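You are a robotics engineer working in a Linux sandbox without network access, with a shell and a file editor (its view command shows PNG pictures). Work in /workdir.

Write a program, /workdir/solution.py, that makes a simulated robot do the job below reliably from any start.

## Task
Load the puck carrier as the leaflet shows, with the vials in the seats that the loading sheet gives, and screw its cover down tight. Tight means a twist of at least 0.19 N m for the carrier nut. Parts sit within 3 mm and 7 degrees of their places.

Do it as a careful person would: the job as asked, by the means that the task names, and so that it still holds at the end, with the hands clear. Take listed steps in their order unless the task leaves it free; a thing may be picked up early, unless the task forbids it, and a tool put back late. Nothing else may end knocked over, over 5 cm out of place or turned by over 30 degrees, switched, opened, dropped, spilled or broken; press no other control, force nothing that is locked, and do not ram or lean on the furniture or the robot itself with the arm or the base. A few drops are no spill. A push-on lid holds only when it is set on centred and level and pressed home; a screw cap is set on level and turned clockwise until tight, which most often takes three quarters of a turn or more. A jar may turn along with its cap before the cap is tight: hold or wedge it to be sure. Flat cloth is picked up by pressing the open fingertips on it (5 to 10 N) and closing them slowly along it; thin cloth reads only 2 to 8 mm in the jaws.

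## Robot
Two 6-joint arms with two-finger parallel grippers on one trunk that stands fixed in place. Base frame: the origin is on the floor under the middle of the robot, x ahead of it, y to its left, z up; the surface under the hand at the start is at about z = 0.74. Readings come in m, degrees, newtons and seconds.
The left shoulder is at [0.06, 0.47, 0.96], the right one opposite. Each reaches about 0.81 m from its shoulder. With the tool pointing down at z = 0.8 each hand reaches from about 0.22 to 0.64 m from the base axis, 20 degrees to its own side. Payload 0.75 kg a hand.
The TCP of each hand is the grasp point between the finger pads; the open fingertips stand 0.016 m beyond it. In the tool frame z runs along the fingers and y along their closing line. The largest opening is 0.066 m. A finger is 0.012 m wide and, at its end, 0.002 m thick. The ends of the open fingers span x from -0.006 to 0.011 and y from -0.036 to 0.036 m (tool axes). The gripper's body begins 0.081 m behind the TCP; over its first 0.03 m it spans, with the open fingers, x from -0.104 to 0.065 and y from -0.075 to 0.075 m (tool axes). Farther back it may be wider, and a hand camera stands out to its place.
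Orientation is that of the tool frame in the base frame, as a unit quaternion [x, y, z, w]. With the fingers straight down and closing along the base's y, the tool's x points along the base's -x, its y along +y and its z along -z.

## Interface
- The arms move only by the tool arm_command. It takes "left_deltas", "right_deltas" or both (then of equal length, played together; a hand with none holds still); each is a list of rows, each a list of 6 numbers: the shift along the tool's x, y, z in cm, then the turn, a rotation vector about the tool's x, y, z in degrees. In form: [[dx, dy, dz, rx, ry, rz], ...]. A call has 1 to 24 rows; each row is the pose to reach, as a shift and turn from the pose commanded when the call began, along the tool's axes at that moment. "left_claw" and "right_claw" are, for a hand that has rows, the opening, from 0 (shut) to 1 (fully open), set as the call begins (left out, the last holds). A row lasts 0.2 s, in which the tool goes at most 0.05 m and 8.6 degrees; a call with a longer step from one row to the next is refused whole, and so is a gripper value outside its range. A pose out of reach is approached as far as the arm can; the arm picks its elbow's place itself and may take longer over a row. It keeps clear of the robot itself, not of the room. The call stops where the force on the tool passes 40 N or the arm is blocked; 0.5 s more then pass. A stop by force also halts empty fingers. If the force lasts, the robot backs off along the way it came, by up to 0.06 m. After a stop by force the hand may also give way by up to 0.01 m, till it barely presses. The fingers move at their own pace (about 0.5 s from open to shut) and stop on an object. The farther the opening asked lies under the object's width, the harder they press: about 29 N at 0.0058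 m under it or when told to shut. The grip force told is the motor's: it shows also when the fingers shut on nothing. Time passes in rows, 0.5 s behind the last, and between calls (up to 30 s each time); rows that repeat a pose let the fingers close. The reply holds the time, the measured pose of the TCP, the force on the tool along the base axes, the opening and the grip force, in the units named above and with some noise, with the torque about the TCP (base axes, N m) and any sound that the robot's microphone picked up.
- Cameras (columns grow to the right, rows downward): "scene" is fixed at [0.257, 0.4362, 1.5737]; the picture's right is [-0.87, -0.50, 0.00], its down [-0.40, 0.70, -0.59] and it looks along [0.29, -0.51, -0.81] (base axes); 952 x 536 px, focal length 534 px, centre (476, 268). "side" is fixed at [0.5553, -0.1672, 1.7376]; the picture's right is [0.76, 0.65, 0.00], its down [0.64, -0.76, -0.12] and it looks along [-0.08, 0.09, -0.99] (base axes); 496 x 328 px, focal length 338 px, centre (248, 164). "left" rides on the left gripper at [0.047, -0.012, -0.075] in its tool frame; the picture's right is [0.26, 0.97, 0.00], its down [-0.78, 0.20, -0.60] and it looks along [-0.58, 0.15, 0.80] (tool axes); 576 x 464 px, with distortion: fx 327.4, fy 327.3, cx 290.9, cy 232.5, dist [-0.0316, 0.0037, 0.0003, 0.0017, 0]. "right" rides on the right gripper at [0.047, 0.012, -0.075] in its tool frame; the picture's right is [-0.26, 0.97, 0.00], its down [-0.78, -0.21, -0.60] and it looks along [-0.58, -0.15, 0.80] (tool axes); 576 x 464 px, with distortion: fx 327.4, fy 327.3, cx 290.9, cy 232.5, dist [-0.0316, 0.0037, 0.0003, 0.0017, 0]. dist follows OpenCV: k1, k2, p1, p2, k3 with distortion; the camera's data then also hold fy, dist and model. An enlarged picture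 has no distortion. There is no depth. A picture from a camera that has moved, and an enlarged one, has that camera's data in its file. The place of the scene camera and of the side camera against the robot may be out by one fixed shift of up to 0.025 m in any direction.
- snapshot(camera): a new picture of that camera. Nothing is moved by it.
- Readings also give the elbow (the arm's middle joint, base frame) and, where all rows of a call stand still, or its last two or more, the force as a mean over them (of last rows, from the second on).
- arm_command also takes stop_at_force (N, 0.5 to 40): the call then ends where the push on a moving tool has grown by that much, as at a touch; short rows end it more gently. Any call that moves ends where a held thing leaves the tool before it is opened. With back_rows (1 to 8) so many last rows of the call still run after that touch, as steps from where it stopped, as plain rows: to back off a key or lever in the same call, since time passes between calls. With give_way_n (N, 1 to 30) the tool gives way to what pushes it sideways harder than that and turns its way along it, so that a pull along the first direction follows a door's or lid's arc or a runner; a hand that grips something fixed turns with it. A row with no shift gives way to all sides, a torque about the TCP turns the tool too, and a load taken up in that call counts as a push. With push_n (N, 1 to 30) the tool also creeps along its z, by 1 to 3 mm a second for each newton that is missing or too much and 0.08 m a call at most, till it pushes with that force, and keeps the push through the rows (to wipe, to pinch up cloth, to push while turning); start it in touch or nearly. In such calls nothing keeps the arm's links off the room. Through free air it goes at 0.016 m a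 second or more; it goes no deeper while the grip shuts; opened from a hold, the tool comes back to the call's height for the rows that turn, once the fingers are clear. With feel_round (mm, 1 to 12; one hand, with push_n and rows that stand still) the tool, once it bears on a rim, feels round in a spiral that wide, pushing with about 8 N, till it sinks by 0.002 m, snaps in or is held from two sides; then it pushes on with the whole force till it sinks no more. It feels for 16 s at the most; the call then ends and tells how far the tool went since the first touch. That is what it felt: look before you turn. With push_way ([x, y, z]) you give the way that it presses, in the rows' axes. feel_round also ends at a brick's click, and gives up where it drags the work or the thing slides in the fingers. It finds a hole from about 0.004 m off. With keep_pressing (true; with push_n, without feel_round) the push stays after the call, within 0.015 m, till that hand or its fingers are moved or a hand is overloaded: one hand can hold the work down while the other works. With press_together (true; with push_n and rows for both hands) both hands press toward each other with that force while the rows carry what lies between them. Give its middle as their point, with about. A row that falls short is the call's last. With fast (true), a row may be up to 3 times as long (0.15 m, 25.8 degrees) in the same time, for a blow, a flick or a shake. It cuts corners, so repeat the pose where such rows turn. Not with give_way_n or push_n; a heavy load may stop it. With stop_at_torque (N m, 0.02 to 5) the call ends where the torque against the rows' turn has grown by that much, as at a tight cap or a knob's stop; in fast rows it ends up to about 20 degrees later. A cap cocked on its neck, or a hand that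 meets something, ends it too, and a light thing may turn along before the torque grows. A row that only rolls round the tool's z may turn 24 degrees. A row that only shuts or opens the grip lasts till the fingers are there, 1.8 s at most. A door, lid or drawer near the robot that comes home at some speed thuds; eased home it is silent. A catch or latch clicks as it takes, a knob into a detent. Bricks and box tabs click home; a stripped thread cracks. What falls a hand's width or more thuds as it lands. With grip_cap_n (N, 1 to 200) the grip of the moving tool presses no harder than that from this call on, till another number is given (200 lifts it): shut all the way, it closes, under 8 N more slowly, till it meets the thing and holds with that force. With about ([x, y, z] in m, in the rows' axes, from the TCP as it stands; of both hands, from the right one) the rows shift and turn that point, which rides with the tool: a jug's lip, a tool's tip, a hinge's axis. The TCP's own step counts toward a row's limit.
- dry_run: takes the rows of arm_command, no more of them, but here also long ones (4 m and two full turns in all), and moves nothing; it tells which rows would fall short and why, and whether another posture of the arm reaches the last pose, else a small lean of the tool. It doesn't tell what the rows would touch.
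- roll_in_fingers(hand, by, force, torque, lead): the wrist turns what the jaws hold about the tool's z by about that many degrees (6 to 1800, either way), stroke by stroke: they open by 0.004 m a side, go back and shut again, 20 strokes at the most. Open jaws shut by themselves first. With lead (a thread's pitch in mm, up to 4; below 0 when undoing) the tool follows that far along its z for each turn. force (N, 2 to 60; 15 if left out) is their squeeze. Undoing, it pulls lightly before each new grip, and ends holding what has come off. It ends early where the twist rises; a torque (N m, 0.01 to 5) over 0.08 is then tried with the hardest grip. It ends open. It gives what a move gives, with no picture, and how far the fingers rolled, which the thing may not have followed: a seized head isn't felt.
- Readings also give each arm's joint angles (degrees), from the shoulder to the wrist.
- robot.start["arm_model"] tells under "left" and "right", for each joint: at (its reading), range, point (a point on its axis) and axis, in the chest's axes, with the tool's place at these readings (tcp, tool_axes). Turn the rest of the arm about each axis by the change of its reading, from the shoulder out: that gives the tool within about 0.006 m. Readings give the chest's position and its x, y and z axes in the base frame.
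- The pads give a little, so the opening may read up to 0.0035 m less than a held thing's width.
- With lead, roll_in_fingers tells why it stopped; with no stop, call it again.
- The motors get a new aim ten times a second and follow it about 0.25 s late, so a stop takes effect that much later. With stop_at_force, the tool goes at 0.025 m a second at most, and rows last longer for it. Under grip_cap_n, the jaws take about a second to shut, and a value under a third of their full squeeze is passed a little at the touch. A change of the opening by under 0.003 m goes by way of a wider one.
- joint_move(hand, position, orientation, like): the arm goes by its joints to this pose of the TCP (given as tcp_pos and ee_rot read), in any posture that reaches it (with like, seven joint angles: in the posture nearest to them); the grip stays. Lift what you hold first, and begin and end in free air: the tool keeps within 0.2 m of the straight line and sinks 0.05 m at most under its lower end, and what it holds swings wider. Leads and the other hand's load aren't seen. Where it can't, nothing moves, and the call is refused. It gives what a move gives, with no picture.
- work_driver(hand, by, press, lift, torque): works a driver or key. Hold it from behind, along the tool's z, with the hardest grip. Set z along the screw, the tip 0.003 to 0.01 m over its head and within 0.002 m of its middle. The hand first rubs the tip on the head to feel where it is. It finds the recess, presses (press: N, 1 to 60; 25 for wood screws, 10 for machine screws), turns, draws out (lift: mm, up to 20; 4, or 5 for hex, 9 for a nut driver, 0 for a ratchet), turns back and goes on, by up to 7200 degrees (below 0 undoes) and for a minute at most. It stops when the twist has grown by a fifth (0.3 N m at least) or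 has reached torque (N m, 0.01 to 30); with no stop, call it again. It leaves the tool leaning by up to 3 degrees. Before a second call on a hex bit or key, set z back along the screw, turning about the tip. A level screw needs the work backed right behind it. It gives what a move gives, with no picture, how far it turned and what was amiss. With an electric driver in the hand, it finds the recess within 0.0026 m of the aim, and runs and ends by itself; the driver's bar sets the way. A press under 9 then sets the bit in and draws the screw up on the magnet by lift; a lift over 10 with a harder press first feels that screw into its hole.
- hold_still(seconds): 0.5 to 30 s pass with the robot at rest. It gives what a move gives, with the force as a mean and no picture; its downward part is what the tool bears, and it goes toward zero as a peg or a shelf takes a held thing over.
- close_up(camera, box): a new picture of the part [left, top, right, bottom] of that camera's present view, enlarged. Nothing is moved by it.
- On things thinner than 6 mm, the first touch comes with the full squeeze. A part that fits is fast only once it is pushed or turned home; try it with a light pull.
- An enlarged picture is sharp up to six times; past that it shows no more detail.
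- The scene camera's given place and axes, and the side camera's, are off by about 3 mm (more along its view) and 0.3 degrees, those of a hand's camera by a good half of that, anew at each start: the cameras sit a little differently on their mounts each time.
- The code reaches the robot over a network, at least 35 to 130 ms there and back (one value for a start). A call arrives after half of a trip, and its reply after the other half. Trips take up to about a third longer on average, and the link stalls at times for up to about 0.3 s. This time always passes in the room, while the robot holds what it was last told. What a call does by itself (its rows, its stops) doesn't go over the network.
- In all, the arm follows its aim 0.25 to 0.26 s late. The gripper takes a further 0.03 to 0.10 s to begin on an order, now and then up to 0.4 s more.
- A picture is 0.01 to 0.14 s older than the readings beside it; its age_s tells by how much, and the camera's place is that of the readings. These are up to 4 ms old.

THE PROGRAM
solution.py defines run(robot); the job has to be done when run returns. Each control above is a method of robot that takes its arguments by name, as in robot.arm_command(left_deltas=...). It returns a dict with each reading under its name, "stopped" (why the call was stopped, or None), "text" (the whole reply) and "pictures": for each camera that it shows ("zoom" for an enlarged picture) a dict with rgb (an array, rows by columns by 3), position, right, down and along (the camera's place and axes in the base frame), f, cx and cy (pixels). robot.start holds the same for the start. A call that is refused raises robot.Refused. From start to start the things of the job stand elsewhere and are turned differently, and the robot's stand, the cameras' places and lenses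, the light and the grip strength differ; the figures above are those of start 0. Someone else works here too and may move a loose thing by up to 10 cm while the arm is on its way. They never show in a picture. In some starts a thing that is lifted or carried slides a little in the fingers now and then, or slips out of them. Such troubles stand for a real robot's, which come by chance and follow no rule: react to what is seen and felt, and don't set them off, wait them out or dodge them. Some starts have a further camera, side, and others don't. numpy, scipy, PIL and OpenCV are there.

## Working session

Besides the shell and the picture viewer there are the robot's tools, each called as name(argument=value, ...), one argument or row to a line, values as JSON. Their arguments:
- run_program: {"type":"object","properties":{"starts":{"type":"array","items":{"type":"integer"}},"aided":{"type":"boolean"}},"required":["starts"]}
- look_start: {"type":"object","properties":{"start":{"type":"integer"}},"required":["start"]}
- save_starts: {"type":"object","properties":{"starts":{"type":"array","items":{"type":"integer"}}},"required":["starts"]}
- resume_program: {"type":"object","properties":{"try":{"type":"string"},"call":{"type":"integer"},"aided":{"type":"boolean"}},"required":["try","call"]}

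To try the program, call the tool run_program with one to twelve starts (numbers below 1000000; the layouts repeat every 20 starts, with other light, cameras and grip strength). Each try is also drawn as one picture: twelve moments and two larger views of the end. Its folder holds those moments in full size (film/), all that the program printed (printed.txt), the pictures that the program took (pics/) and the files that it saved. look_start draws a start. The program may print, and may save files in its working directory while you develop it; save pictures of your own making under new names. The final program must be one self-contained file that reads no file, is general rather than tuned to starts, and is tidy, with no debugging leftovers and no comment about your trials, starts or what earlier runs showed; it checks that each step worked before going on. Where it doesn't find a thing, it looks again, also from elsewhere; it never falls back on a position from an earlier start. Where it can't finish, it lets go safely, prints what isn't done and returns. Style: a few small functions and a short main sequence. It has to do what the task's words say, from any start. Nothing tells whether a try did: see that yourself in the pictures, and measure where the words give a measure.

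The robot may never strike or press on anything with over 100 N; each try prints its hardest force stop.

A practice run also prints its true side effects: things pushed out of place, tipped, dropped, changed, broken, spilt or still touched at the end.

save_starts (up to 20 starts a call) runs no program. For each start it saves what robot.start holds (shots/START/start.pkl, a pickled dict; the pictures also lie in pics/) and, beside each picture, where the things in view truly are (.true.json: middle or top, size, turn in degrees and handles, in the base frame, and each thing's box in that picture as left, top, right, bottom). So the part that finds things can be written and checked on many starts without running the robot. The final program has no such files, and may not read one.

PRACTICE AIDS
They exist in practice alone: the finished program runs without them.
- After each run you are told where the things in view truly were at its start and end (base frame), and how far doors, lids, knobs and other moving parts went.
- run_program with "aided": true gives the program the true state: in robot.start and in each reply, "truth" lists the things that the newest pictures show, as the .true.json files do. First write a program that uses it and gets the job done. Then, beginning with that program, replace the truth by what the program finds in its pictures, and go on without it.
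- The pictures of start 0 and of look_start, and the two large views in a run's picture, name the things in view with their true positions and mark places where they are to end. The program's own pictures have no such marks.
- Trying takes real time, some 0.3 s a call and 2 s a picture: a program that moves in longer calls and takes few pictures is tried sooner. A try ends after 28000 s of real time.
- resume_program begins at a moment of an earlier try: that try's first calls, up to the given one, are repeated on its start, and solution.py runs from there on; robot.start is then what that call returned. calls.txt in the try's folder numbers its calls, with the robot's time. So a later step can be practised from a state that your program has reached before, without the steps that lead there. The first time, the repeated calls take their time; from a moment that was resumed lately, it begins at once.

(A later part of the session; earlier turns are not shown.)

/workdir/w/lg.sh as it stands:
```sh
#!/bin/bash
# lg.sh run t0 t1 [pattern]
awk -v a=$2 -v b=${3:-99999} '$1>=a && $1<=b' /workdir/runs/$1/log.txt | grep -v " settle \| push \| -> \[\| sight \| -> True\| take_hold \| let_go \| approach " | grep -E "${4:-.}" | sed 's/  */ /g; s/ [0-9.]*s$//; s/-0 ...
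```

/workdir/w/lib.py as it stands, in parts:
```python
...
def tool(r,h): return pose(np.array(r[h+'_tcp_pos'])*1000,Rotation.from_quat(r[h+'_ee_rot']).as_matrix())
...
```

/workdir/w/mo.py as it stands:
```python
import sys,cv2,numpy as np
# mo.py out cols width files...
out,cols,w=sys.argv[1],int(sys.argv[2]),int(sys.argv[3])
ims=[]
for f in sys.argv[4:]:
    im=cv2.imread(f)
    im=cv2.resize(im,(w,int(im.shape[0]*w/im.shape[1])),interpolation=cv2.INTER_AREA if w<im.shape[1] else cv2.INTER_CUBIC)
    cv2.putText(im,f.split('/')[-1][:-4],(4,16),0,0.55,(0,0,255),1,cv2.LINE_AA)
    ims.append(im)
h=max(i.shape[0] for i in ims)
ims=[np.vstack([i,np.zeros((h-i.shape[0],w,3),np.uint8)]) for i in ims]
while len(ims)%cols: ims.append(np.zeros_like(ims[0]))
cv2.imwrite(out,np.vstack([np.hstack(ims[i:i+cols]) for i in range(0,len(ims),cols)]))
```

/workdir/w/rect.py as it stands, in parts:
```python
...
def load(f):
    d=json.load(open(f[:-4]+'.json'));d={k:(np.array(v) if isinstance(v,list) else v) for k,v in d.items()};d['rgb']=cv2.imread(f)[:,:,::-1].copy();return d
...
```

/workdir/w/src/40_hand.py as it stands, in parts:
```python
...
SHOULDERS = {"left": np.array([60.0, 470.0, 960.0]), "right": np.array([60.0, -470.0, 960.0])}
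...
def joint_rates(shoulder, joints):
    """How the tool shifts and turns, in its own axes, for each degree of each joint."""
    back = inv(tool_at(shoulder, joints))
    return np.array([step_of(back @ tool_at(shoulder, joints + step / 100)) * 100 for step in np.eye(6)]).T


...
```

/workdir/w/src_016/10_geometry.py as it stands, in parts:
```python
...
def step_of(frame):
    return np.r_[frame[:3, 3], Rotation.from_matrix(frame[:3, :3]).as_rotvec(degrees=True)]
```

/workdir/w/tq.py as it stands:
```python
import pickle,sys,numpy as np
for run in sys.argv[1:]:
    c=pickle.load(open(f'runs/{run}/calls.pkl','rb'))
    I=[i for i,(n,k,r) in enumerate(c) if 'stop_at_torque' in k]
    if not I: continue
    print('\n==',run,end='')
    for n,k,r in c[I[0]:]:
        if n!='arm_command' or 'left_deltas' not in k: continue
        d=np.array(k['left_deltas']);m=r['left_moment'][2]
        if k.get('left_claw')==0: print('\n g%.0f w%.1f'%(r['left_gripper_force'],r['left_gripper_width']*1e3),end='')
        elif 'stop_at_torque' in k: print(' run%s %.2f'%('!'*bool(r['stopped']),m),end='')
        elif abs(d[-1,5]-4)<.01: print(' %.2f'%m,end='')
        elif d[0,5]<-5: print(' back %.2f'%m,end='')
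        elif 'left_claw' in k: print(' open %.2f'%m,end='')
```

```bash
cd /workdir; W=170 w/lg.sh 017_start16 183 300 'locate|!!|sits|-> F|find|load|draw_near|leave' | head -50; echo; W=260 w/lg.sh 017_start16 352 403 | grep -v "steer\|claw" | head -50
```

```text
 187.8 !! Trouble('the left arm was stopped: stopped in row 8 (left hand): the held thing left the tool; the commanded pose is now the measured one')
 192.9 find left carrier
 196.2 locate c46 P38 carrier (40, 12) r=0.49 [332.4 8.2 741.3 -131.8 0.7] d [-4.6 0.4 -2.5 0.7 0.4 -0.8]
 196.2 draw_near (left,right) carrier 5.00 45
 198.3 find left carrier
 199.2 locate c47 P39 carrier (40, 12) r=0.50 [331.3 7.8 741.6 -132.1 0.5] d [0 1.3 0.8 0.5 -0.1 -0.3]
 199.2 sits left orange puck carrier [-45 0 10 180 0]
 199.2 locate c48 P40 carrier (20, 6) r=0.28 [328.9 8.6 739.3 -132.1 0.7] d [1.2 -0.6 -1.7 -0.6 0.4 0.1]
 199.2 locate c49 P41 carrier (45, 12) r=0.32 [334.5 2.2 742.3 -131.8 0.5] d [2.2 7.8 1.3 0.3 -0.4 0.3]
 199.2 -> False
 204.7 locate c50 P42 carrier (20, 6) r=0.28 [328.9 8.3 739.9 -132.2 0.5] d [1.5 -0.5 -1.1 -0.5 -0.1 0]
 204.7 locate c51 P43 carrier (45, 12) r=0.30 [330.6 5.4 741.6 -131.1 1.3] d [2.5 2.7 0.5 -0.7 -1.1 1]
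 204.7 -> False
 209.7 locate c52 P44 carrier (20, 6) r=0.28 [329.1 8.2 739.4 -132.2 0.4] d [1.4 -0.2 -1.7 -0.4 0 0]
 209.7 locate c53 P45 carrier (45, 12) r=0.29 [336.4 5.7 747.4 -131.5 1.7] d [-1.6 6.9 6.4 -1 1.4 0.7]
 209.7 -> False
 209.7 -> False
 209.7 find left orange puck (6,24,42,62)
 214.4 locate c54 P46 orange puck (40, 12) r=0.20 [469 152.5 746.6 52.5 0.3] d [56 -22 0.6 0.3 0 -11.8]
 214.4 locate c55 P47 orange puck (120, 180) r=0.74 [469.4 159 749 70.5 0.4] d [61.9 -19.6 3 0.1 -0.4 6.2]
 214.4 locate c56 P47 orange puck (120, 180) r=0.74 [469.4 159 749 70.5 0.4] d [61.9 -19.5 -15 0.1 -0.4 6.2]
 214.4 locate c57 P47 orange puck (120, 180) r=0.74 [468.9 159.2 749.5 70.6 1.1] d [61.9 -19 -32.5 0.9 -0.7 6.4]
 214.4 locate c58 P47 orange puck (120, 180) r=0.18 [435.9 158.2 793.3 1.6 0.3] d [46.7 10.3 -8.7 0 0.3 -62.7]
 214.4 load_puck left orange puck carrier [-45 0 10 180 0] @call 150 c59
 214.4 find left orange puck
 246.7 locate c60 P48 orange puck (40, 12) r=0.75 [466.3 159 749.5 70.4 0.2] d [0 3.1 0.7 0.1 0.1 0]
 251.1 locate c61 P49 orange puck (20, 6) r=0.73 [465.9 159.7 748.7 70 0.9] d [0.2 0.8 -0.9 0.7 0.6 -0.4]
 252.1 locate c62 P50 orange puck (20, 6) r=0.74 [467.1 160.4 750.4 70.3 0.2] d [0.6 -0.3 1.8 0.2 0 0.3]
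 269.8 locate c63 P51 carrier (45, 12) r=0.54 [336.4 2.3 743.3 -132.1 0.2] d [0.9 9.1 2.3 0.1 0.1 0.1]
 269.8 locate c65 P51 orange puck (30, 10) r=0.49 [365.1 44.9 832 48.8 3] d [0.6 -1 1.3 0.1 -1.8 0.3]
 277.3 locate c67 P52 carrier (45, 12) r=0.53 [336.3 3 743.3 -132 0.1] d [0.4 8.5 2.3 0.1 0.1 0.1]
 277.3 locate c69 P52 orange puck (30, 10) r=0.66 [360.1 41.8 812.2 47.1 1.7] d [0.5 -0.4 -0.7 0.7 1.6 -0.3]
 279.7 locate c71 P53 carrier (45, 12) r=0.53 [336.2 3.2 743.3 -132 0.1] d [0.3 8.4 2.3 0.1 0.1 0.2]
 279.7 locate c73 P53 orange puck (30, 10) r=0.65 [358 41.4 812.7 48.2 0.5] d [-1.5 0.1 -0.1 -0.2 0 0.2]
 287.5 locate c75 P54 carrier (45, 12) r=0.54 [337.3 3 743 -132.1 0.3] d [-0.3 9.3 2 0.3 0.1 0.1]
 287.5 locate c77 P54 orange puck (30, 10) r=0.67 [362.1 44.5 814.3 48.2 0.1] d [3.2 0.5 -0.7 0 0 0.2]
 289.5 locate c79 P55 carrier (45, 12) r=0.53 [337.2 3.1 742.9 -132.1 0.3] d [-0.3 9.2 1.9 0.2 0.1 0.1]
 289.5 locate c81 P55 orange puck (30, 10) r=0.67 [359.6 41.9 814.5 47.7 0.3] d [-1.2 -0.2 0.7 -0.1 -0.1 -0.4]
 296.8 locate c83 P56 carrier (45, 12) r=0.53 [336.9 3.3 742.6 -132 0.3] d [-0.2 8.8 1.6 0.3 0 0.1]
 296.8 locate c85 P56 orange puck (30, 10) r=0.60 [359.6 40.4 806.3 48.3 0.8] d [-1.5 -0.5 0.5 0.3 0.1 0.3]

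 354.2 ease_in left teal puck [298.9 -24.3 750.3 -132.3 0.2] 60.00
 356.5 line_up left teal puck carrier [45 0 10 0 0] 9.00 True
 356.5 locate c116 P66 carrier (45, 12) r=0.46 [336.4 1.1 741.9 -131.9 0.4] d [1 10.6 1.5 0.1 -0.5 0.4]
 356.5 fit c117 (P66) carrier r=0.56 d [0 0 0 0 0 0]
 356.5 locate c118 P66 teal puck (30, 10) r=0.67 [297.8 -26.3 806.8 -131.3 5] d [2.2 -0.1 0.7 -0.6 -5.2 0.3]
 356.5 fit c119 (P66) teal puck r=0.66 d [0 0 0 0 0 0]
 356.5 move left [301.9 -28.1 788 47.4 177.9]
 367.2 TEXT arm_command None ["left hand out of reach, approached as far as the arm can: row 1 (row 1: the arm would meet the robot's body; short by 0.004 m and 0 degrees)"]
 368 TEXT arm_command None ["left hand out of reach, approached as far as the arm can: row 1 (row 1: the arm would meet the robot's body; short by 0.004 m and 0 degrees)"]
 368 locate c120 P67 carrier (45, 12) r=0.54 [335.9 1.5 741.7 -131.9 0.5] d [1 10 1.3 0.3 -0.6 0.4]
 368 fit c121 (P67) carrier r=0.51 d [0.1 0 -0.1 0 -0.1 0]
 368 locate c122 P67 teal puck (30, 10) r=0.19 [298.3 -35.5 768.3 -128.3 4.8] d [13 -0.5 6.1 -1.5 -0.3 0.4]
 368 fit c123 (P67) teal puck r=0.18 d [-1.1 -0.5 -0.2 -1.4 -0.2 -0.2]
 368 -> False
 368 stand_by right [298.9 -24.3 750.3 -132.3 0.2] 15
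 368 move right [206.9 -195.3 896.1 -118.4 142.3] [254.7 -213 894.4 -103.2 142] [254.7 -213 894.4 -103.2 142]
 370.7 locate c124 P68 carrier (45, 12) r=0.50 [331.2 6.1 740.8 -130.8 1.3] d [0.8 3.4 0.3 -0.7 -1.3 1.5]
 370.7 fit c125 (P68) carrier r=0.46 d [0 0 0.1 0 0 0]
 370.7 locate c126 P68 teal puck (30, 10) r=0.18 [308.6 -10.2 756.3 -116.8 3] d [-13.3 -9.3 -4.6 -4 -0.7 11.9]
 370.7 fit c127 (P68) teal puck r=0.17 d [0 0 0 0 0 0]
 370.7 -> False
 370.7 stand_by right [298.9 -24.3 750.3 -132.3 0.2] -15
 370.7 move right [251.7 -214.8 894.7 -103.1 143] [166.3 -165.6 894.4 -133.2 142] [166.3 -165.6 894.4 -133.2 142]
 374.9 TEXT arm_command None ["right hand out of reach, approached as far as the arm can: row 5 (row 5: the arm can't take that pose from this posture; short by 0.015 m and 5 degrees)"]
 374.9 move right [213.5 -188.1 894.9 -119.3 141.1] [166.3 -165.6 894.4 -133.2 142] [166.3 -165.6 894.4 -133.2 142]
 376 TEXT arm_command None ["right hand out of reach, approached as far as the arm can: row 2 (row 2: the arm can't take that pose from this posture; short by 0.015 m and 4 degrees)"]
 376 !! Trouble('the right arm does not get where it is sent')
 376 draw_back left
 379 draw_back right
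 381.2 find right carrier
 381.2 move left [278.6 -13.7 885 50.7 177.9] [279.2 259.3 935 136.1 165] [279.2 259.3 935 136.1 165]
 385.8 move right [211.3 -187.7 894.7 -119.5 140.7] [298.8 -45.1 911 -119.3 175] [298.8 -45.1 911 -119.3 175]
 388.1 locate c128 P69 carrier (40, 12) r=0.61 [316.6 8.1 745 -139.9 0.2] d [9.1 -8.8 4.6 0.2 -0.3 -7.6]
 388.1 draw_near (right) carrier 5.00 45
 388.1 load_puck left teal puck carrier [45 0 10 0 0] @call 279 c129
 388.1 pick_up left teal puck 
 388.1 put_in left teal puck carrier [45 0 10 0 0] (60.00,6.00)
 388.1 stand_by right [282 -20.2 755.2 -139.9 0]
 388.1 move right [293.3 -45 911.8 -118.8 175] [196.3 -194 899.3 -116.3 142] [196.3 -194 899.3 -116.3 142]
 391 move left [264.9 242.9 942 132.8 164.3] [284.5 -24.3 885 39.8 177.7] [284.5 -24.3 861.9 39.8 177.7]
 395.2 line_up left teal puck carrier [45 0 10 0 0] 63.00 True
 395.2 locate c130 P70 carrier (45, 12) r=0.53 [323.2 6 741.2 -141.2 0.2] d [-3.4 6.5 -3.9 -0.2 -0.1 -1.2]
 395.2 fit c131 (P70) carrier r=0.55 d [0 0 0 0 0 0]
 395.2 locate c132 P70 teal puck (30, 10) r=0.13 [293.7 -16.6 838.3 -127.8 3.2] d [2 1.1 9.4 -2.1 2.6 10.8]
 395.2 fit c133 (P70) teal puck r=0.13 d [0 -0.1 -0.2 -0.2 0.7 0.3]
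 395.2 -> False
 395.2 stand_by right [282 -20.2 755.2 -139.9 0] 15
 395.2 move right [200.1 -192.3 898.4 -116.8 142.3] [244.2 -210.2 899.3 -101.3 142] [244.2 -210.2 899.3 -101.3 142]
 397.9 locate c134 P71 carrier (45, 12) r=0.56 [318.4 10.8 741 -140.2 0.9] d [-2.7 -0.3 -4.1 -0.5 -0.8 -0.2]
 397.9 fit c135 (P71) carrier r=0.56 d [0 0 0 0 0 0]
```

```bash
cd /workdir; W=170 w/lg.sh 017_start16 121 128 ; W=170 w/lg.sh 017_start16 322 368 'steer|move|claw|fit.*teal' ; R=runs/017_start16/ov; python3 w/mo.py w/a.png 3 520 $R/065.jpg $R/066.jpg $R/067.jpg $R/068.jpg $R/070.jpg $R/071.jpg
```

```text
 121.7 steer [-2 1.5 -60.8] left [0 3 1.8] F [0.8 0 1] w 30.3
 122.6 steer [0 3 -6.2] left [-2.4 -0.9 0.2] F [-0.2 0.1 -0.2] w 30.3
 123.3 steer [-2.4 -0.9 0] left [2.2 1 0.6] F [-2 3.5 0.8] w 30.3
 124.1 steer [2.2 1 0] left [-2 -1.2 -0.5] F [-3.4 4.3 0.9] w 30.3
 124.9 steer [-2 -1.2 0] left [1.8 1.4 -0.2] F [-2.5 2.7 0.6] w 30.3
 125.8 steer [1.8 1.4 0] left [-1.9 -0.2 -1.2] F [-3.1 2.9 0.9] w 30.3
 126.5 steer [-1.9 -0.2 -1.1] left [2 -0.4 1.1] F [3.2 -4.2 -1.1] w 30.3
 127.3 steer [2 -0.4 0] left [-1.9 0.1 -0.1] F [-3.2 4.2 0.7] w 30.3
 128 steer [-1.9 0.1 0] left [-0.2 -1.3 2.1] F [3.4 -4 -1.4] w 29.9
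 128 !! Trouble('the fingers missed the carrier')
 128 draw_back right
 325.3 move left [414.8 290.1 900.8 153.7 173.7] [479.1 277.8 885 86 172] [479.1 277.8 802.6 86 172]
 329.5 move left [477.5 277.7 803.3 85.4 172]
 331.4 claw call#236 66 -> 64.9 0.1
 331.4 move left [477.8 278.4 799.2 85.6 172]
 333.3 steer [-0.5 0.5 -15.4] left [0.5 -2 0.6] F [0.7 -0.1 2.1] w 64.9
 334.2 steer [0.5 -2 -7.4] left [-0.6 0.5 -0.7] F [-2.5 0.9 0.6] w 64.9
 335.7 claw call#240 0 -> 57.4 28.8
 338.5 steer [0 0 40] left [0.5 -1 2.7] F [-1.2 -0.7 -2.9] w 57.4
 338.5 move right [260.5 -119.6 892.4 -120.3 143.6] [207.4 -195.1 894.4 -118.2 142] [207.4 -195.1 894.4 -118.2 142]
 340.2 move left [479 277.9 885 85.3 172.5] [298.9 -26.1 885 47.5 172.5] [298.9 -26.1 856.9 47.5 172.5]
 344.8 fit c111 (P64) teal puck r=0.69 d [-0.1 0 0 0 0 -0.1]
 344.8 move left [302.9 -27.2 841.7 48.1 173]
 347.1 steer [-3.5 -3.8 -0.2] left [2 2.5 -1] F [-2.4 3.7 -1.2] w 57.4
 347.9 steer [2 2.5 -1] left [-2.3 -1 0.2] F [1 -3.3 -2.1] w 57.4
 348.6 steer [-2.3 -1 0] left [2.7 0.8 0.4] F [1.9 -3.6 -1.4] w 57.4
 349.4 steer [2.7 0.8 0] left [-2 -1 -0.1] F [-1.3 4.1 -1.1] w 57.4
 350.1 steer [-2 -1 0] left [0.6 1.3 0.6] F [1 -1.8 -1.5] w 57.4
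 350.1 fit c115 (P65) teal puck r=0.72 d [-0.1 0 0 0 0 -0.1]
 352.7 steer [-0.2 0.4 2] left [0.8 -0.3 0.6] F [-0.7 2.4 -3.1] w 57.4
 353.5 steer [0.8 -0.3 0] left [-1.9 -0.2 -0.5] F [-1.5 4.2 -1.5] w 57.4
 354.2 steer [-1.9 -0.2 0] left [-0.4 0 0.3] F [2.4 -2.8 -1.8] w 57.4
 355 steer [-0.4 0 -3.5] left [0.5 0.2 -1] F [1.3 -1.3 -1.8] w 57.4
 355.7 steer [0.5 0.2 -3.5] left [0.4 0.7 -1.8] F [0.9 -2.3 5.9] w 57.4
 356.5 steer [0.4 0.7 -3.5] left [-0.5 0.4 -1] F [1 -0.8 5] w 57.7
 356.5 fit c119 (P66) teal puck r=0.66 d [0 0 0 0 0 0]
 356.5 move left [301.9 -28.1 788 47.4 177.9]
 361.3 steer [-9.7 -0.8 -7.8] left [-9.8 -0.7 -7.9] F [3.5 2.9 15.5] w 57.8
 362.5 steer [-9.8 -0.7 -7.9] left [-9.8 -0.6 -7.9] F [4.3 4.7 20.3] w 57.8
 363.6 steer [-9.8 -0.6 -7.9] left [-9.3 0 -6.3] F [4.8 5.4 24.7] w 57.4
 364.6 steer [-9.3 0 -6.3] left [-8.8 1.4 -3.5] F [9.3 1.2 24.2] w 57.5
 365.5 steer [-8.8 1.4 -3.5] left [-8.6 1.8 -3.1] F [11.9 -1.5 23.8] w 57.5
 366.5 steer [-8.6 1.8 -3.1] left [-8.5 1.8 -2.8] F [17.3 -5.8 22.7] w 57.5
 367.2 steer [-8.5 1.8 -2.8] left [-8.4 1.7 -2.8] F [16.4 -5.7 21.3] w 57.5
 368 steer [-8.4 1.7 -2.8] left [-8.3 1.7 -2.8] F [17.4 -5.7 21.9] w 57.5
 368 fit c123 (P67) teal puck r=0.18 d [-1.1 -0.5 -0.2 -1.4 -0.2 -0.2]
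 368 move right [206.9 -195.3 896.1 -118.4 142.3] [254.7 -213 894.4 -103.2 142] [254.7 -213 894.4 -103.2 142]
```

View /workdir/w/a.png

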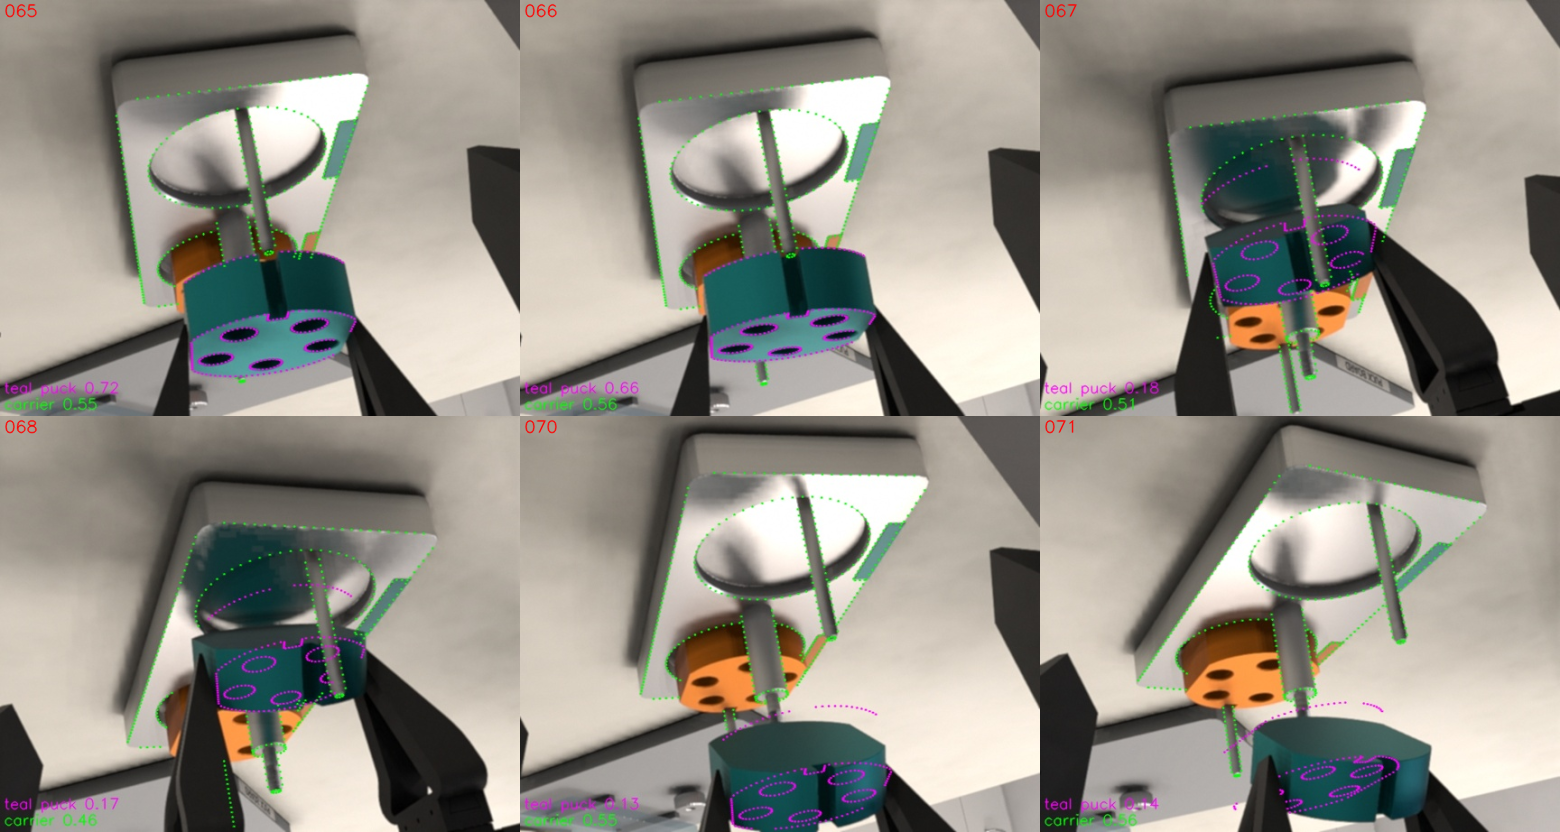

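```bash
cd /workdir; cat > w/t11.py <<'E'
exec(open('/workdir/w/lib.py').read())
for run in sorted(glob.glob('/workdir/runs/01[67]_*')):
  C=pickle.load(open(run+'/calls.pkl','rb'))
  if len(C)<300: continue
  for h in('left','right'):
    sg=np.array((-1,1,1,-1,1,-1)) if h=='left' else 1
    prev=None;last=np.zeros(6);S=[[] for _ in range(6)]
    for n,k,r in C:
        if h+'_tcp_pos' not in r: continue
        if h+'_deltas' in k and prev is not None:
            d=np.array(k[h+'_deltas'][-1])*(10,10,10,1,1,1);J=joint_rates(SHOULDERS[h],np.delete(prev[h+'_joint angles'],2)*sg)
            a=np.linalg.solve(J,d);m=np.linalg.solve(J,step_of(inv(tool(prev,h))@tool(r,h)))
            if norm(d[3:])<.01 and 0<norm(d[:3])<40 and abs(r[h+'_wrist_force'][2])<5:
                for j in range(6):
                    if last[j]*m[j]<0 and abs(last[j])>.09 and abs(m[j])>.06 and a[j]*m[j]>0: S[j].append((abs(a[j])-abs(m[j]))/2)
            last=m
        else: last=np.zeros(6)
        prev=r
    print(run[-11:],h[0],' | '.join('%2d %.2f±%.2f'%(len(s),np.median(s),1.48*np.median(abs(np.array(s)-np.median(s)))) if s else '-' for s in S[:5]))
E
python3 w/t11.py
```

```text
016_start11 l 48 0.29±0.03 | 10 0.33±0.37 | 51 0.39±0.21 | 14 -0.03±0.05 | 46 0.09±0.12
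016_start11 r 29 0.33±0.04 |  4 0.18±0.20 | 32 0.39±0.12 | 17 0.08±0.10 | 32 0.10±0.11
016_start12 l  9 0.33±0.04 |  3 0.08±0.02 | 10 0.44±0.50 | 11 0.00±0.08 | 15 0.09±0.06
016_start12 r 22 0.34±0.05 |  6 -0.07±0.13 | 30 0.44±0.15 | 16 0.06±0.07 | 27 0.14±0.14
016_start13 l 78 0.26±0.04 | 10 0.37±0.36 | 31 0.46±0.17 | 13 0.02±0.07 | 40 0.10±0.13
016_start13 r 28 0.32±0.03 |  5 0.08±0.24 | 29 0.44±0.09 | 29 0.07±0.11 | 37 0.13±0.07
/016_start6 l 17 0.31±0.04 |  5 0.31±0.39 | 18 0.51±0.09 |  9 -0.03±0.02 | 18 0.14±0.08
/016_start6 r 21 0.32±0.04 |  6 0.10±0.18 | 20 0.46±0.11 | 30 0.04±0.07 | 29 0.13±0.10
/016_start8 l  4 0.31±0.02 |  2 -0.03±0.05 |  7 0.34±0.24 |  4 0.00±0.06 |  9 0.10±0.05
/016_start8 r 46 0.28±0.04 |  3 -0.02±0.05 | 25 0.43±0.09 | 38 0.08±0.10 | 22 0.13±0.12
/016_start9 l 11 0.34±0.07 |  2 0.28±0.38 | 26 0.39±0.18 |  4 -0.05±0.02 | 21 0.04±0.11
/016_start9 r 30 0.32±0.05 |  4 0.33±0.49 | 30 0.42±0.16 | 25 0.09±0.09 | 33 0.10±0.12
017_start14 l 10 0.32±0.05 |  6 0.49±0.26 | 24 0.44±0.15 |  4 -0.03±0.02 | 23 0.12±0.07
017_start14 r 15 0.33±0.06 |  2 0.32±0.29 | 38 0.41±0.14 | 16 0.03±0.05 | 37 0.10±0.10
017_start15 l 26 0.28±0.09 |  9 0.66±0.18 | 27 0.45±0.07 | 10 -0.01±0.05 | 28 0.08±0.08
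017_start15 r 48 0.29±0.04 |  3 0.70±0.10 | 29 0.39±0.09 | 29 0.09±0.07 | 27 0.17±0.08
017_start16 l 54 0.23±0.05 |  6 0.50±0.11 | 27 0.32±0.09 |  6 -0.04±0.11 | 17 0.03±0.12
017_start16 r  1 0.34±0.00 | - | - |  1 -0.13±0.00 | -
017_start17 l 58 0.27±0.04 | 10 0.32±0.19 | 44 0.32±0.16 |  7 0.07±0.07 | 49 0.06±0.13
017_start17 r 89 0.27±0.04 | 11 0.51±0.45 | 32 0.40±0.21 | 51 0.08±0.08 | 49 0.09±0.11
017_start18 l 34 0.26±0.03 |  3 0.48±0.34 | 22 0.48±0.07 | 19 -0.05±0.04 | 37 0.08±0.09
017_start18 r 26 0.31±0.04 |  4 0.34±0.08 | 29 0.47±0.15 | 34 0.03±0.07 | 25 0.15±0.10
017_start22 l 25 0.30±0.03 |  5 0.14±0.18 | 23 0.47±0.26 |  6 -0.01±0.06 | 30 0.04±0.09
017_start22 r 24 0.32±0.07 |  3 0.71±0.11 | 31 0.45±0.20 | 34 0.06±0.11 | 47 0.11±0.12
```

```bash
cd /workdir; cat > w/t12.py <<'E'
import re,glob,numpy as np,sys
np.set_printoptions(precision=1,suppress=True,linewidth=200)
R=[]
for f in sorted(glob.glob('/workdir/runs/%s_*/log.txt'%sys.argv[1])):
    ind=None
    for l in open(f):
        i=len(l)-len(l[6:].lstrip());w=l.split()
        if len(w)<2: continue
        if w[1]=='settle': ind=i;continue
        if ind is not None and i<=ind: ind=None
        if w[1]=='steer' and ind is not None:
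            a,b,F=[np.array(x.split(),float) for x in re.findall(r'\[(.*?)\]',l)]
            R.append((np.linalg.norm(a),np.linalg.norm(a-b),np.linalg.norm(F)))
            if R[-1][2]>8 and R[-1][1]<.5*R[-1][0]: print(f[14:25],' '.join(w))
R=np.array(R);print(len(R),np.percentile(R[:,2],[50,90,99]))
E
python3 w/t12.py '01[67]' | tail -40; python3 w/tq.py 017_start{14,15,17,18,22} | grep '==\|!'
```

```text
016_start11 650.4 steer [-0.7 -1.5 0.0] left [-0.8 -1.4 0.2] F [-2.1 7.8 0.8] w 55.5
016_start11 654.6 steer [-1.2 -1.2 0.0] left [-1.3 -1.3 0.3] F [-1.7 10.7 2.6] w 55.5
016_start11 664.4 steer [-1.1 -1.1 0.0] left [-1.1 -1.0 -0.1] F [0.8 11.7 -0.4] w 55.5
016_start11 665.3 steer [-1.1 -1.0 0.0] left [-1.1 -1.0 0.1] F [-0.7 13.9 -0.7] w 55.5
016_start11 666.1 steer [-1.1 -1.0 0.0] left [-1.2 -1.0 -0.0] F [-0.8 13.3 0.2] w 55.5
016_start11 676.4 steer [-1.2 -1.1 0.0] left [-1.2 -1.1 -0.1] F [4.1 8.5 -0.1] w 55.5
016_start11 677.2 steer [-1.2 -1.1 0.0] left [-1.2 -1.1 -0.0] F [4.0 10.2 -0.7] w 55.5
016_start11 678.0 steer [-1.2 -1.1 0.0] left [-1.1 -1.1 0.0] F [0.5 13.4 -1.3] w 55.5
016_start11 678.9 steer [-1.1 -1.1 0.0] left [-1.3 -1.0 -0.0] F [0.5 15.7 -1.2] w 55.5
016_start11 679.7 steer [-1.3 -1.0 0.0] left [-1.2 -1.1 0.0] F [-0.5 16.8 -1.4] w 55.5
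016_start11 680.5 steer [-1.2 -1.1 0.0] left [-1.2 -1.1 -0.1] F [0.3 16.0 -1.4] w 55.5
016_start11 681.3 steer [-1.2 -1.1 0.0] left [-1.2 -1.1 0.0] F [1.9 16.1 -1.1] w 55.5
016_start11 682.2 steer [-1.2 -1.1 0.0] left [-1.1 -1.1 -0.0] F [1.8 16.8 -1.0] w 55.5
017_start15 797.3 steer [-0.0 -0.5 2.4] left [0.1 -0.8 2.2] F [-7.1 2.7 3.9] w 64.2
017_start16 361.3 steer [-9.7 -0.8 -7.8] left [-9.8 -0.7 -7.9] F [3.5 2.9 15.5] w 57.8
017_start16 362.5 steer [-9.8 -0.7 -7.9] left [-9.8 -0.6 -7.9] F [4.3 4.7 20.3] w 57.8
017_start16 363.6 steer [-9.8 -0.6 -7.9] left [-9.3 0.0 -6.3] F [4.8 5.4 24.7] w 57.4
017_start16 364.6 steer [-9.3 0.0 -6.3] left [-8.8 1.4 -3.5] F [9.3 1.2 24.2] w 57.5
017_start16 365.5 steer [-8.8 1.4 -3.5] left [-8.6 1.8 -3.1] F [11.9 -1.5 23.8] w 57.5
017_start16 366.5 steer [-8.6 1.8 -3.1] left [-8.5 1.8 -2.8] F [17.3 -5.8 22.7] w 57.5
017_start16 367.2 steer [-8.5 1.8 -2.8] left [-8.4 1.7 -2.8] F [16.4 -5.7 21.3] w 57.5
017_start16 368.0 steer [-8.4 1.7 -2.8] left [-8.3 1.7 -2.8] F [17.4 -5.7 21.9] w 57.5
017_start17 212.2 steer [-4.0 0.0 -15.0] left [-4.6 -0.2 -15.0] F [-6.4 6.0 32.8] w 65.9
017_start18 246.4 steer [-2.5 3.3 -2.7] left [-1.7 2.3 -3.6] F [8.9 -5.1 -3.1] w 57.5
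017_start18 247.2 steer [-1.7 2.3 -3.6] left [-1.3 2.6 -3.8] F [9.5 -7.0 -1.6] w 57.5
1723 [ 3.2  5.2 11.9]
== 017_start14 run 0.09 open -0.01 back -0.02 open -0.01 open 0.00 open -0.02 open 0.02 back -0.04
 g23 w23.5 run! -0.15 0.24 0.21 0.23 0.32 0.32 open 0.04 open -0.03 open -0.05 open -0.02
== 017_start15 run 0.06 open 0.08 back -0.05 open -0.02 open -0.01 open 0.04 open -0.01 back -0.01
 g31 w23.5 run! -0.17 0.27 0.32 open 0.05 open -0.02 open -0.04 open -0.03
== 017_start17 run 0.07 open -0.03 back -0.05 open -0.02 open -0.04 open -0.04 open 0.06 back -0.08
 g33 w23.5 run! -0.17 0.19 0.25 0.24 0.30 0.38 open 0.06 open -0.04 open -0.01 open -0.01
== 017_start18 run 0.09 open 0.03 back -0.06 open -0.06 open 0.00 open -0.03 open 0.00 back -0.04
 g33 w23.7 run! -0.17 0.24 0.29 0.36 open 0.05 open -0.02 open -0.02 open 0.00
== 017_start22 run 0.09 open 0.00 back -0.04 open 0.03 open -0.03 open -0.02 open -0.01 back -0.01
 g33 w24.0 run! -0.18 0.21 0.32 0.29 open 0.06 open 0.03 open -0.01 open 0.06
```

```bash
cd /workdir; W=120 w/lg.sh 016_start11 585 700 'move left|fit c.*cover|line_up|ease_in|leave|False' | head -50; W=110 w/lg.sh 017_start15 793 800 'steer|claw'
```

```text
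 586.6 ease_in right green vial [304.2 81.5 769.6 128.7 0.3] 16.00
 590.6 leave right green vial orange puck [17 -12.3 6 12.1 0]
 599 move left [202.9 244.6 909.7 122.4 141.8] [531 296.4 917 159.8 175] [531 296.4 917 159.8 175]
 602.8 move left [526.8 296.1 914.6 159.6 176.4] [597.8 276.2 885 104.3 160] [597.8 276.2 800.4 104.3 160]
 608.4 move left [598.2 272.9 793.9 103.6 160]
 619.6 move left [595.7 275.7 885 104.5 161.1] [321.3 22.9 885 117.5 160.4] [321.3 22.9 863 117.5 160.4]
 624.4 line_up left cover carrier [0 0 58 0 0] 21.30 False
 624.4 fit c366 (P118,P119) cover r=0.53 d [-1.1 0 0.5 -0.8 -0.2 0]
 624.4 fit c368 (P118,P119) cover r=0.53 d [0 0.5 -0.2 0 0.2 0.2]
 624.4 move left [320.1 23.7 834.2 116.1 160.1]
 631 fit c373 (P121) cover r=0.57 d [-0.1 0.1 -0.1 0 0 0.1]
 631 move left [318.9 22.1 835.2 115.9 159.5]
 635.7 fit c379 (P122,P123) cover r=0.53 d [-1.5 0.1 0.6 -0.7 -0.4 0]
 635.7 fit c381 (P122,P123) cover r=0.53 d [1.6 -2.9 1.9 -0.8 -0.5 -0.6]
 641.1 ease_in left cover [320.6 22.4 799.2 -63.8 0.1] 18.30
 643.5 line_up left cover carrier [0 0 58 0 0] 15.00 False
 643.5 fit c386 (P125) cover r=0.54 d [-0.1 0.1 -0.1 0 0 0]
 643.5 move left [319.1 21.3 829.8 115.8 160]
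 654.6 fit c391 (P127) cover r=0.56 d [0 0 0 0 0 0]
 654.6 move left [318.6 21.7 829.4 115.8 159.9]
 666.1 fit c396 (P129) cover r=0.56 d [0 0 0 0 0 0]
 666.1 move left [318.6 21.7 829.3 115.8 159.6]
 671.1 fit c401 (P131) cover r=0.56 d [0 0 0 0 0 0]
 682.2 ease_in left cover [320.6 22.4 799.2 -63.8 0.1] 12.00
 691.3 -> False
 691.3 line_up left cover carrier [0 0 58 0 0] 15.00 False
 691.3 fit c407 (P132,P133) cover r=0.49 d [-1.1 0.2 1.1 -0.7 -0.6 0.3]
 691.3 fit c409 (P132,P133) cover r=0.43 d [1.2 -1.8 1.2 -0.4 -0.6 -0.9]
 691.3 move left [316.5 15.7 826.7 115.2 160.4]
 698.1 fit c414 (P135) cover r=0.52 d [-0.2 0.3 -0.2 0.1 0.1 0.1]
 793.7 claw call#604 66 -> 64.5 0
 795.5 steer [3.6 -5.2 3.4] left [0.5 -0.8 -2.7] F [-5.1 2 1] w 64.5
 796.5 steer [0.5 -0.8 -10.7] left [0 -0.5 2.4] F [0.8 2.1 7.6] w 64.9
 797.3 steer [0 -0.5 2.4] left [0.1 -0.8 2.2] F [-7.1 2.7 3.9] w 64.2
 798.1 steer [0.1 -0.8 2.2] left [1.1 0.7 1.4] F [-4.4 0.8 -0.3] w 64.7
 798.9 steer [1.1 0.7 0] left [0.6 1.5 0.1] F [-3.9 1.5 1.6] w 64.7
 799.7 steer [0.6 1.5 1.5] left [-0.7 -0.6 0.9] F [-4.5 1.2 0.4] w 64.7
```

```bash
cd /workdir; for r in 016_start{6,9,11,13} 017_start{14,15,17,18,22}; do t0=$(grep "put_in left cover" runs/$r/log.txt | awk '{print $1}'); t1=$(grep "set_nut" runs/$r/log.txt | awk '{print $1}'); echo -n "$r $t0 $t1: "; python3 w/sm.py $r $t0 $t1 | sed 's/^[0-9.]* ease_in left cover \[.*\] 1[28].[03]0/ EASE/; s/^[0-9.]* \(stand_by\|sits\|install\|set_nut\)[^]]*\]//; s/\[[^]]*\]//g' | tr -d '\n' | cut -c1-700; echo; done; R=runs/016_start11/ov; python3 w/mo.py w/a.png 2 760 $R/122.jpg $R/123.jpg $R/124.jpg $R/125.jpg
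```

```text
016_start6 692.1 733.7:  put_in P128:ca49 ca59 P129:ca60 ca63 P128:co52 P128,P129:co38 P129:co47 P128,P129:co38 P130:ca39 ca49 P131:ca60 ca63 P130:co57 P130,P131:co49 P131:co45 P130,P131:co49 P132:ca42 ca52 P133:ca60 ca64 P132:co55 P132,P133:co48 P133:co46 P132,P133:co48 EASE =True s2 P134:ca41 ca50 P135:ca60 ca63 P134:co53 P134,P135:co45 P135:co46 P134,P135:co45 P136:ca39 ca47 P137:ca61 ca64 P136:co52 P136,P137:co45 P137:co45 P136,P137:co45 s2 EASE =True s2 leave P138:ca48 ca56 P139:ca51 ca62 P138:co55 P138,P139:co53 P139:co52 P138,P139:co53733.7 set_nut left nut carrier @call 534 c398

016_start9 605.2 639.9:  put_in P122:ca51 ca53 P123:ca66 ca70 P122:co66 P122,P123:co55 P123:co58 P122,P123:co55 s2 P124:ca51 ca54 P125:ca63 ca69 P124:co63 P124,P125:co60 P125:co66 P124,P125:co59 s2 P126:ca48 ca50 P127:ca65 ca67 P126:co62 P126,P127:co58 P127:co62 P126,P127:co58 EASE =True s4 P128:ca46 ca48 P129:ca59 ca65 P128:co62 P128,P129:co59 P129:co64 P128,P129:co59 P130:ca44 ca46 P131:ca62 ca66 P130:co60 P130,P131:co58 P131:co61 P130,P131:co58 EASE =True s2 leave P132:ca53 ca60 P133:ca45 ca56 P132:co52 P132,P133:co59 P133:co61 P132,P133:co59639.9 set_nut left nut carrier @call 522 c401

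016_start11 616.0 720.9:  put_in P118:ca45 ca50 P119:ca62 ca65 P118:co58 P118,P119:co53 P119:co52 P118,P119:co53 s2 P120:ca30 P121:ca58 ca65 co57 co57 P122:ca33 ca40 P123:ca58 ca66 P122:co59 P122,P123:co53 P123:co56 P122,P123:co53 EASE =True s3 P124:ca30 P125:ca55 ca63 co54 co54 s8 P126:ca31 P127:ca56 ca65 co56 co56 s8 P128:ca32 P129:ca56 ca66 co56 co56 P130:ca31 P131:ca56 ca64 co56 co56 s8 EASE =False s10 P132:ca37 ca43 P133:ca60 ca65 P132:co57 P132,P133:co49 P133:co56 P132,P133:co43 P134:ca32 P135:ca55 ca64 co53 co52 s8 EASE =True s4 leave P136:ca40 ca47 P137:ca54 ca58 P136:co55 P136,P137:co61 P137:co64 P136,P137:co61720.9 set_nut left nut carrier @call 558 c423

016_start13 656.9 714.4:  put_in P124:ca50 ca50 P125:ca63 ca66 P124:co56 P124,P125:co52 P125:co52 P124,P125:co52 s3 P126:ca49 ca53 P127:ca62 ca67 P126:co61 P126,P127:co56 P127:co56 P126,P127:co56 s2 P128:ca49 ca51 P129:ca62 ca66 P128:co61 P128,P129:co55 P129:co56 P128,P129:co55 s3 P130:ca49 ca53 P131:ca61 ca67 P130:co61 P130,P131:co53 P131:co56 P130,P131:co53 s3 P132:ca50 ca56 P133:ca63 ca67 P132:co60 P132,P133:co54 P133:co54 P132,P133:co55 s6 EASE =True s2 P134:ca49 ca53 P135:ca59 ca65 P134:co60 P134,P135:co56 P135:co54 P134,P135:co56 s8 EASE =True s2 leave P136:ca52 ca57 P137:ca45 ca54 P136:co52 P136,P137:co58 P137:co60 P136,P137:co58714.4 set_nut left nut carrier @call 567 c423

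017_start14 663.0 706.8:  put_in P154:ca43 ca46 P155:ca59 ca66 P154:co66 P154,P155:co61 P155:co63 P154,P155:co62 P156:ca40 ca44 P157:ca55 ca67 P156:co65 P156,P157:co62 P157:co61 P156,P157:co62 s2 P158:ca40 ca42 P159:ca56 ca67 P158:co65 P158,P159:co61 P159:co59 P158,P159:co61 EASE =True s2 P160:ca39 ca40 P161:ca48 ca62 P160:co64 P160,P161:co57 P161:co60 P160,P161:co57 P162:ca39 ca41 P163:ca49 ca59 P162:co65 P162,P163:co58 P163:co58 P162,P163:co58 s4 EASE =True s3 leave P164:ca49 ca52 P165:ca42 ca52 P164:co51 P164,P165:co60 P165:co65 P164,P165:co60 =True @call 603 c460 @call 603 c461 find

017_start15 804.1 851.9:  put_in P179:ca47 ca53 P180:ca54 ca63 P179:co59 P179,P180:co54 P180:co51 P179,P180:co54 s3 P181:ca45 ca52 P182:ca47 ca61 P181:co60 P181,P182:co52 P182:co53 P181,P182:co52 s2 P183:ca45 ca54 P184:ca48 ca60 P183:co59 P183,P184:co55 P184:co55 P183,P184:co55 EASE =True s2 P185:ca43 ca53 P186:ca44 ca59 P185:co55 P185,P186:co53 P186:co54 P185,P186:co53 P187:ca45 ca52 P188:ca47 ca61 P187:co56 P187,P188:co51 P188:co54 P187,P188:co51 EASE =True s3 leave P189:ca46 ca53 P190:ca41 ca61 P189:co49 P189,P190:co51 P190:co53 P189,P190:co51 =True @call 647 c473 @call 647 c474 find

017_start17 781.5 815.3: 781.5 TEXT arm_command None  put_in785.0 TEXT arm_command None 789.5 TEXT arm_command None  P152:ca43 ca46 P153:ca66 ca73 P152:co54 P152,P153:co54 P153:co59 P152,P153:co54792.7 TEXT arm_command None  P154:ca37 ca43 P155:ca67 ca72 P154:co57 P154,P155:co55 P155:co59 P154,P155:co55795.9 TEXT arm_command None  EASE796.7 TEXT arm_command None 797.5 TEXT arm_command None  =True P156:ca36 ca40 P157:ca61 ca69 P156:co55 P156,P157:co54 P157:co60 P156,P157:co54800.5 TEXT arm_command None  P158:ca38 ca42 P159:ca65 ca72 P158:co56 P158,P159:co58 P159:co63 P158,P159:co58803.6 TEXT arm_command None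 804.4 TEXT arm_command None 805.2 TEXT arm_command None  EASE806.0 TEXT arm_command None 806.8 TEXT arm_comman

017_start18 792.5 843.2:  put_in P150:ca41 ca48 P151:ca59 ca64 P150:co52 P150,P151:co47 P151:co50 P150,P151:co47 s4 P152:ca34 ca42 P153:ca58 ca63 P152:co55 P152,P153:co43 P153:co47 P152,P153:co43 P154:ca34 ca44 P155:ca58 ca61 P154:co56 P154,P155:co50 P155:co46 P154,P155:co50 s4 EASE =True s2 P156:ca34 ca38 P157:ca58 ca63 P156:co52 P156,P157:co46 P157:co46 P156,P157:co46 P158:ca30 P159:ca58 ca63 co45 co45 s3 EASE =True s2 leave P160:ca39 ca45 P161:ca50 ca60 P160:co44 P160,P161:co49 P161:co56 P160,P161:co50 =True @call 647 c441 @call 647 c442 find

017_start22 670.9 706.3:  put_in P152:ca47 ca51 P153:ca62 ca70 P152:co57 P152,P153:co54 P153:co53 P152,P153:co54 P154:ca46 ca50 P155:ca61 ca69 P154:co57 P154,P155:co52 P155:co54 P154,P155:co52 P156:ca46 ca51 P157:ca61 ca69 P156:co58 P156,P157:co54 P157:co56 P156,P157:co55 EASE =True s2 P158:ca46 ca45 P159:ca59 ca68 P158:co55 P158,P159:co53 P159:co54 P158,P159:co53 P160:ca46 ca50 P161:ca60 ca69 P160:co55 P160,P161:co50 P161:co54 P160,P161:co50 EASE =True s2 leave P162:ca49 ca56 P163:ca53 ca66 P162:co52 P162,P163:co55 P163:co55 P162,P163:co55 =True @call 600 c458 @call 600 c459 find
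```

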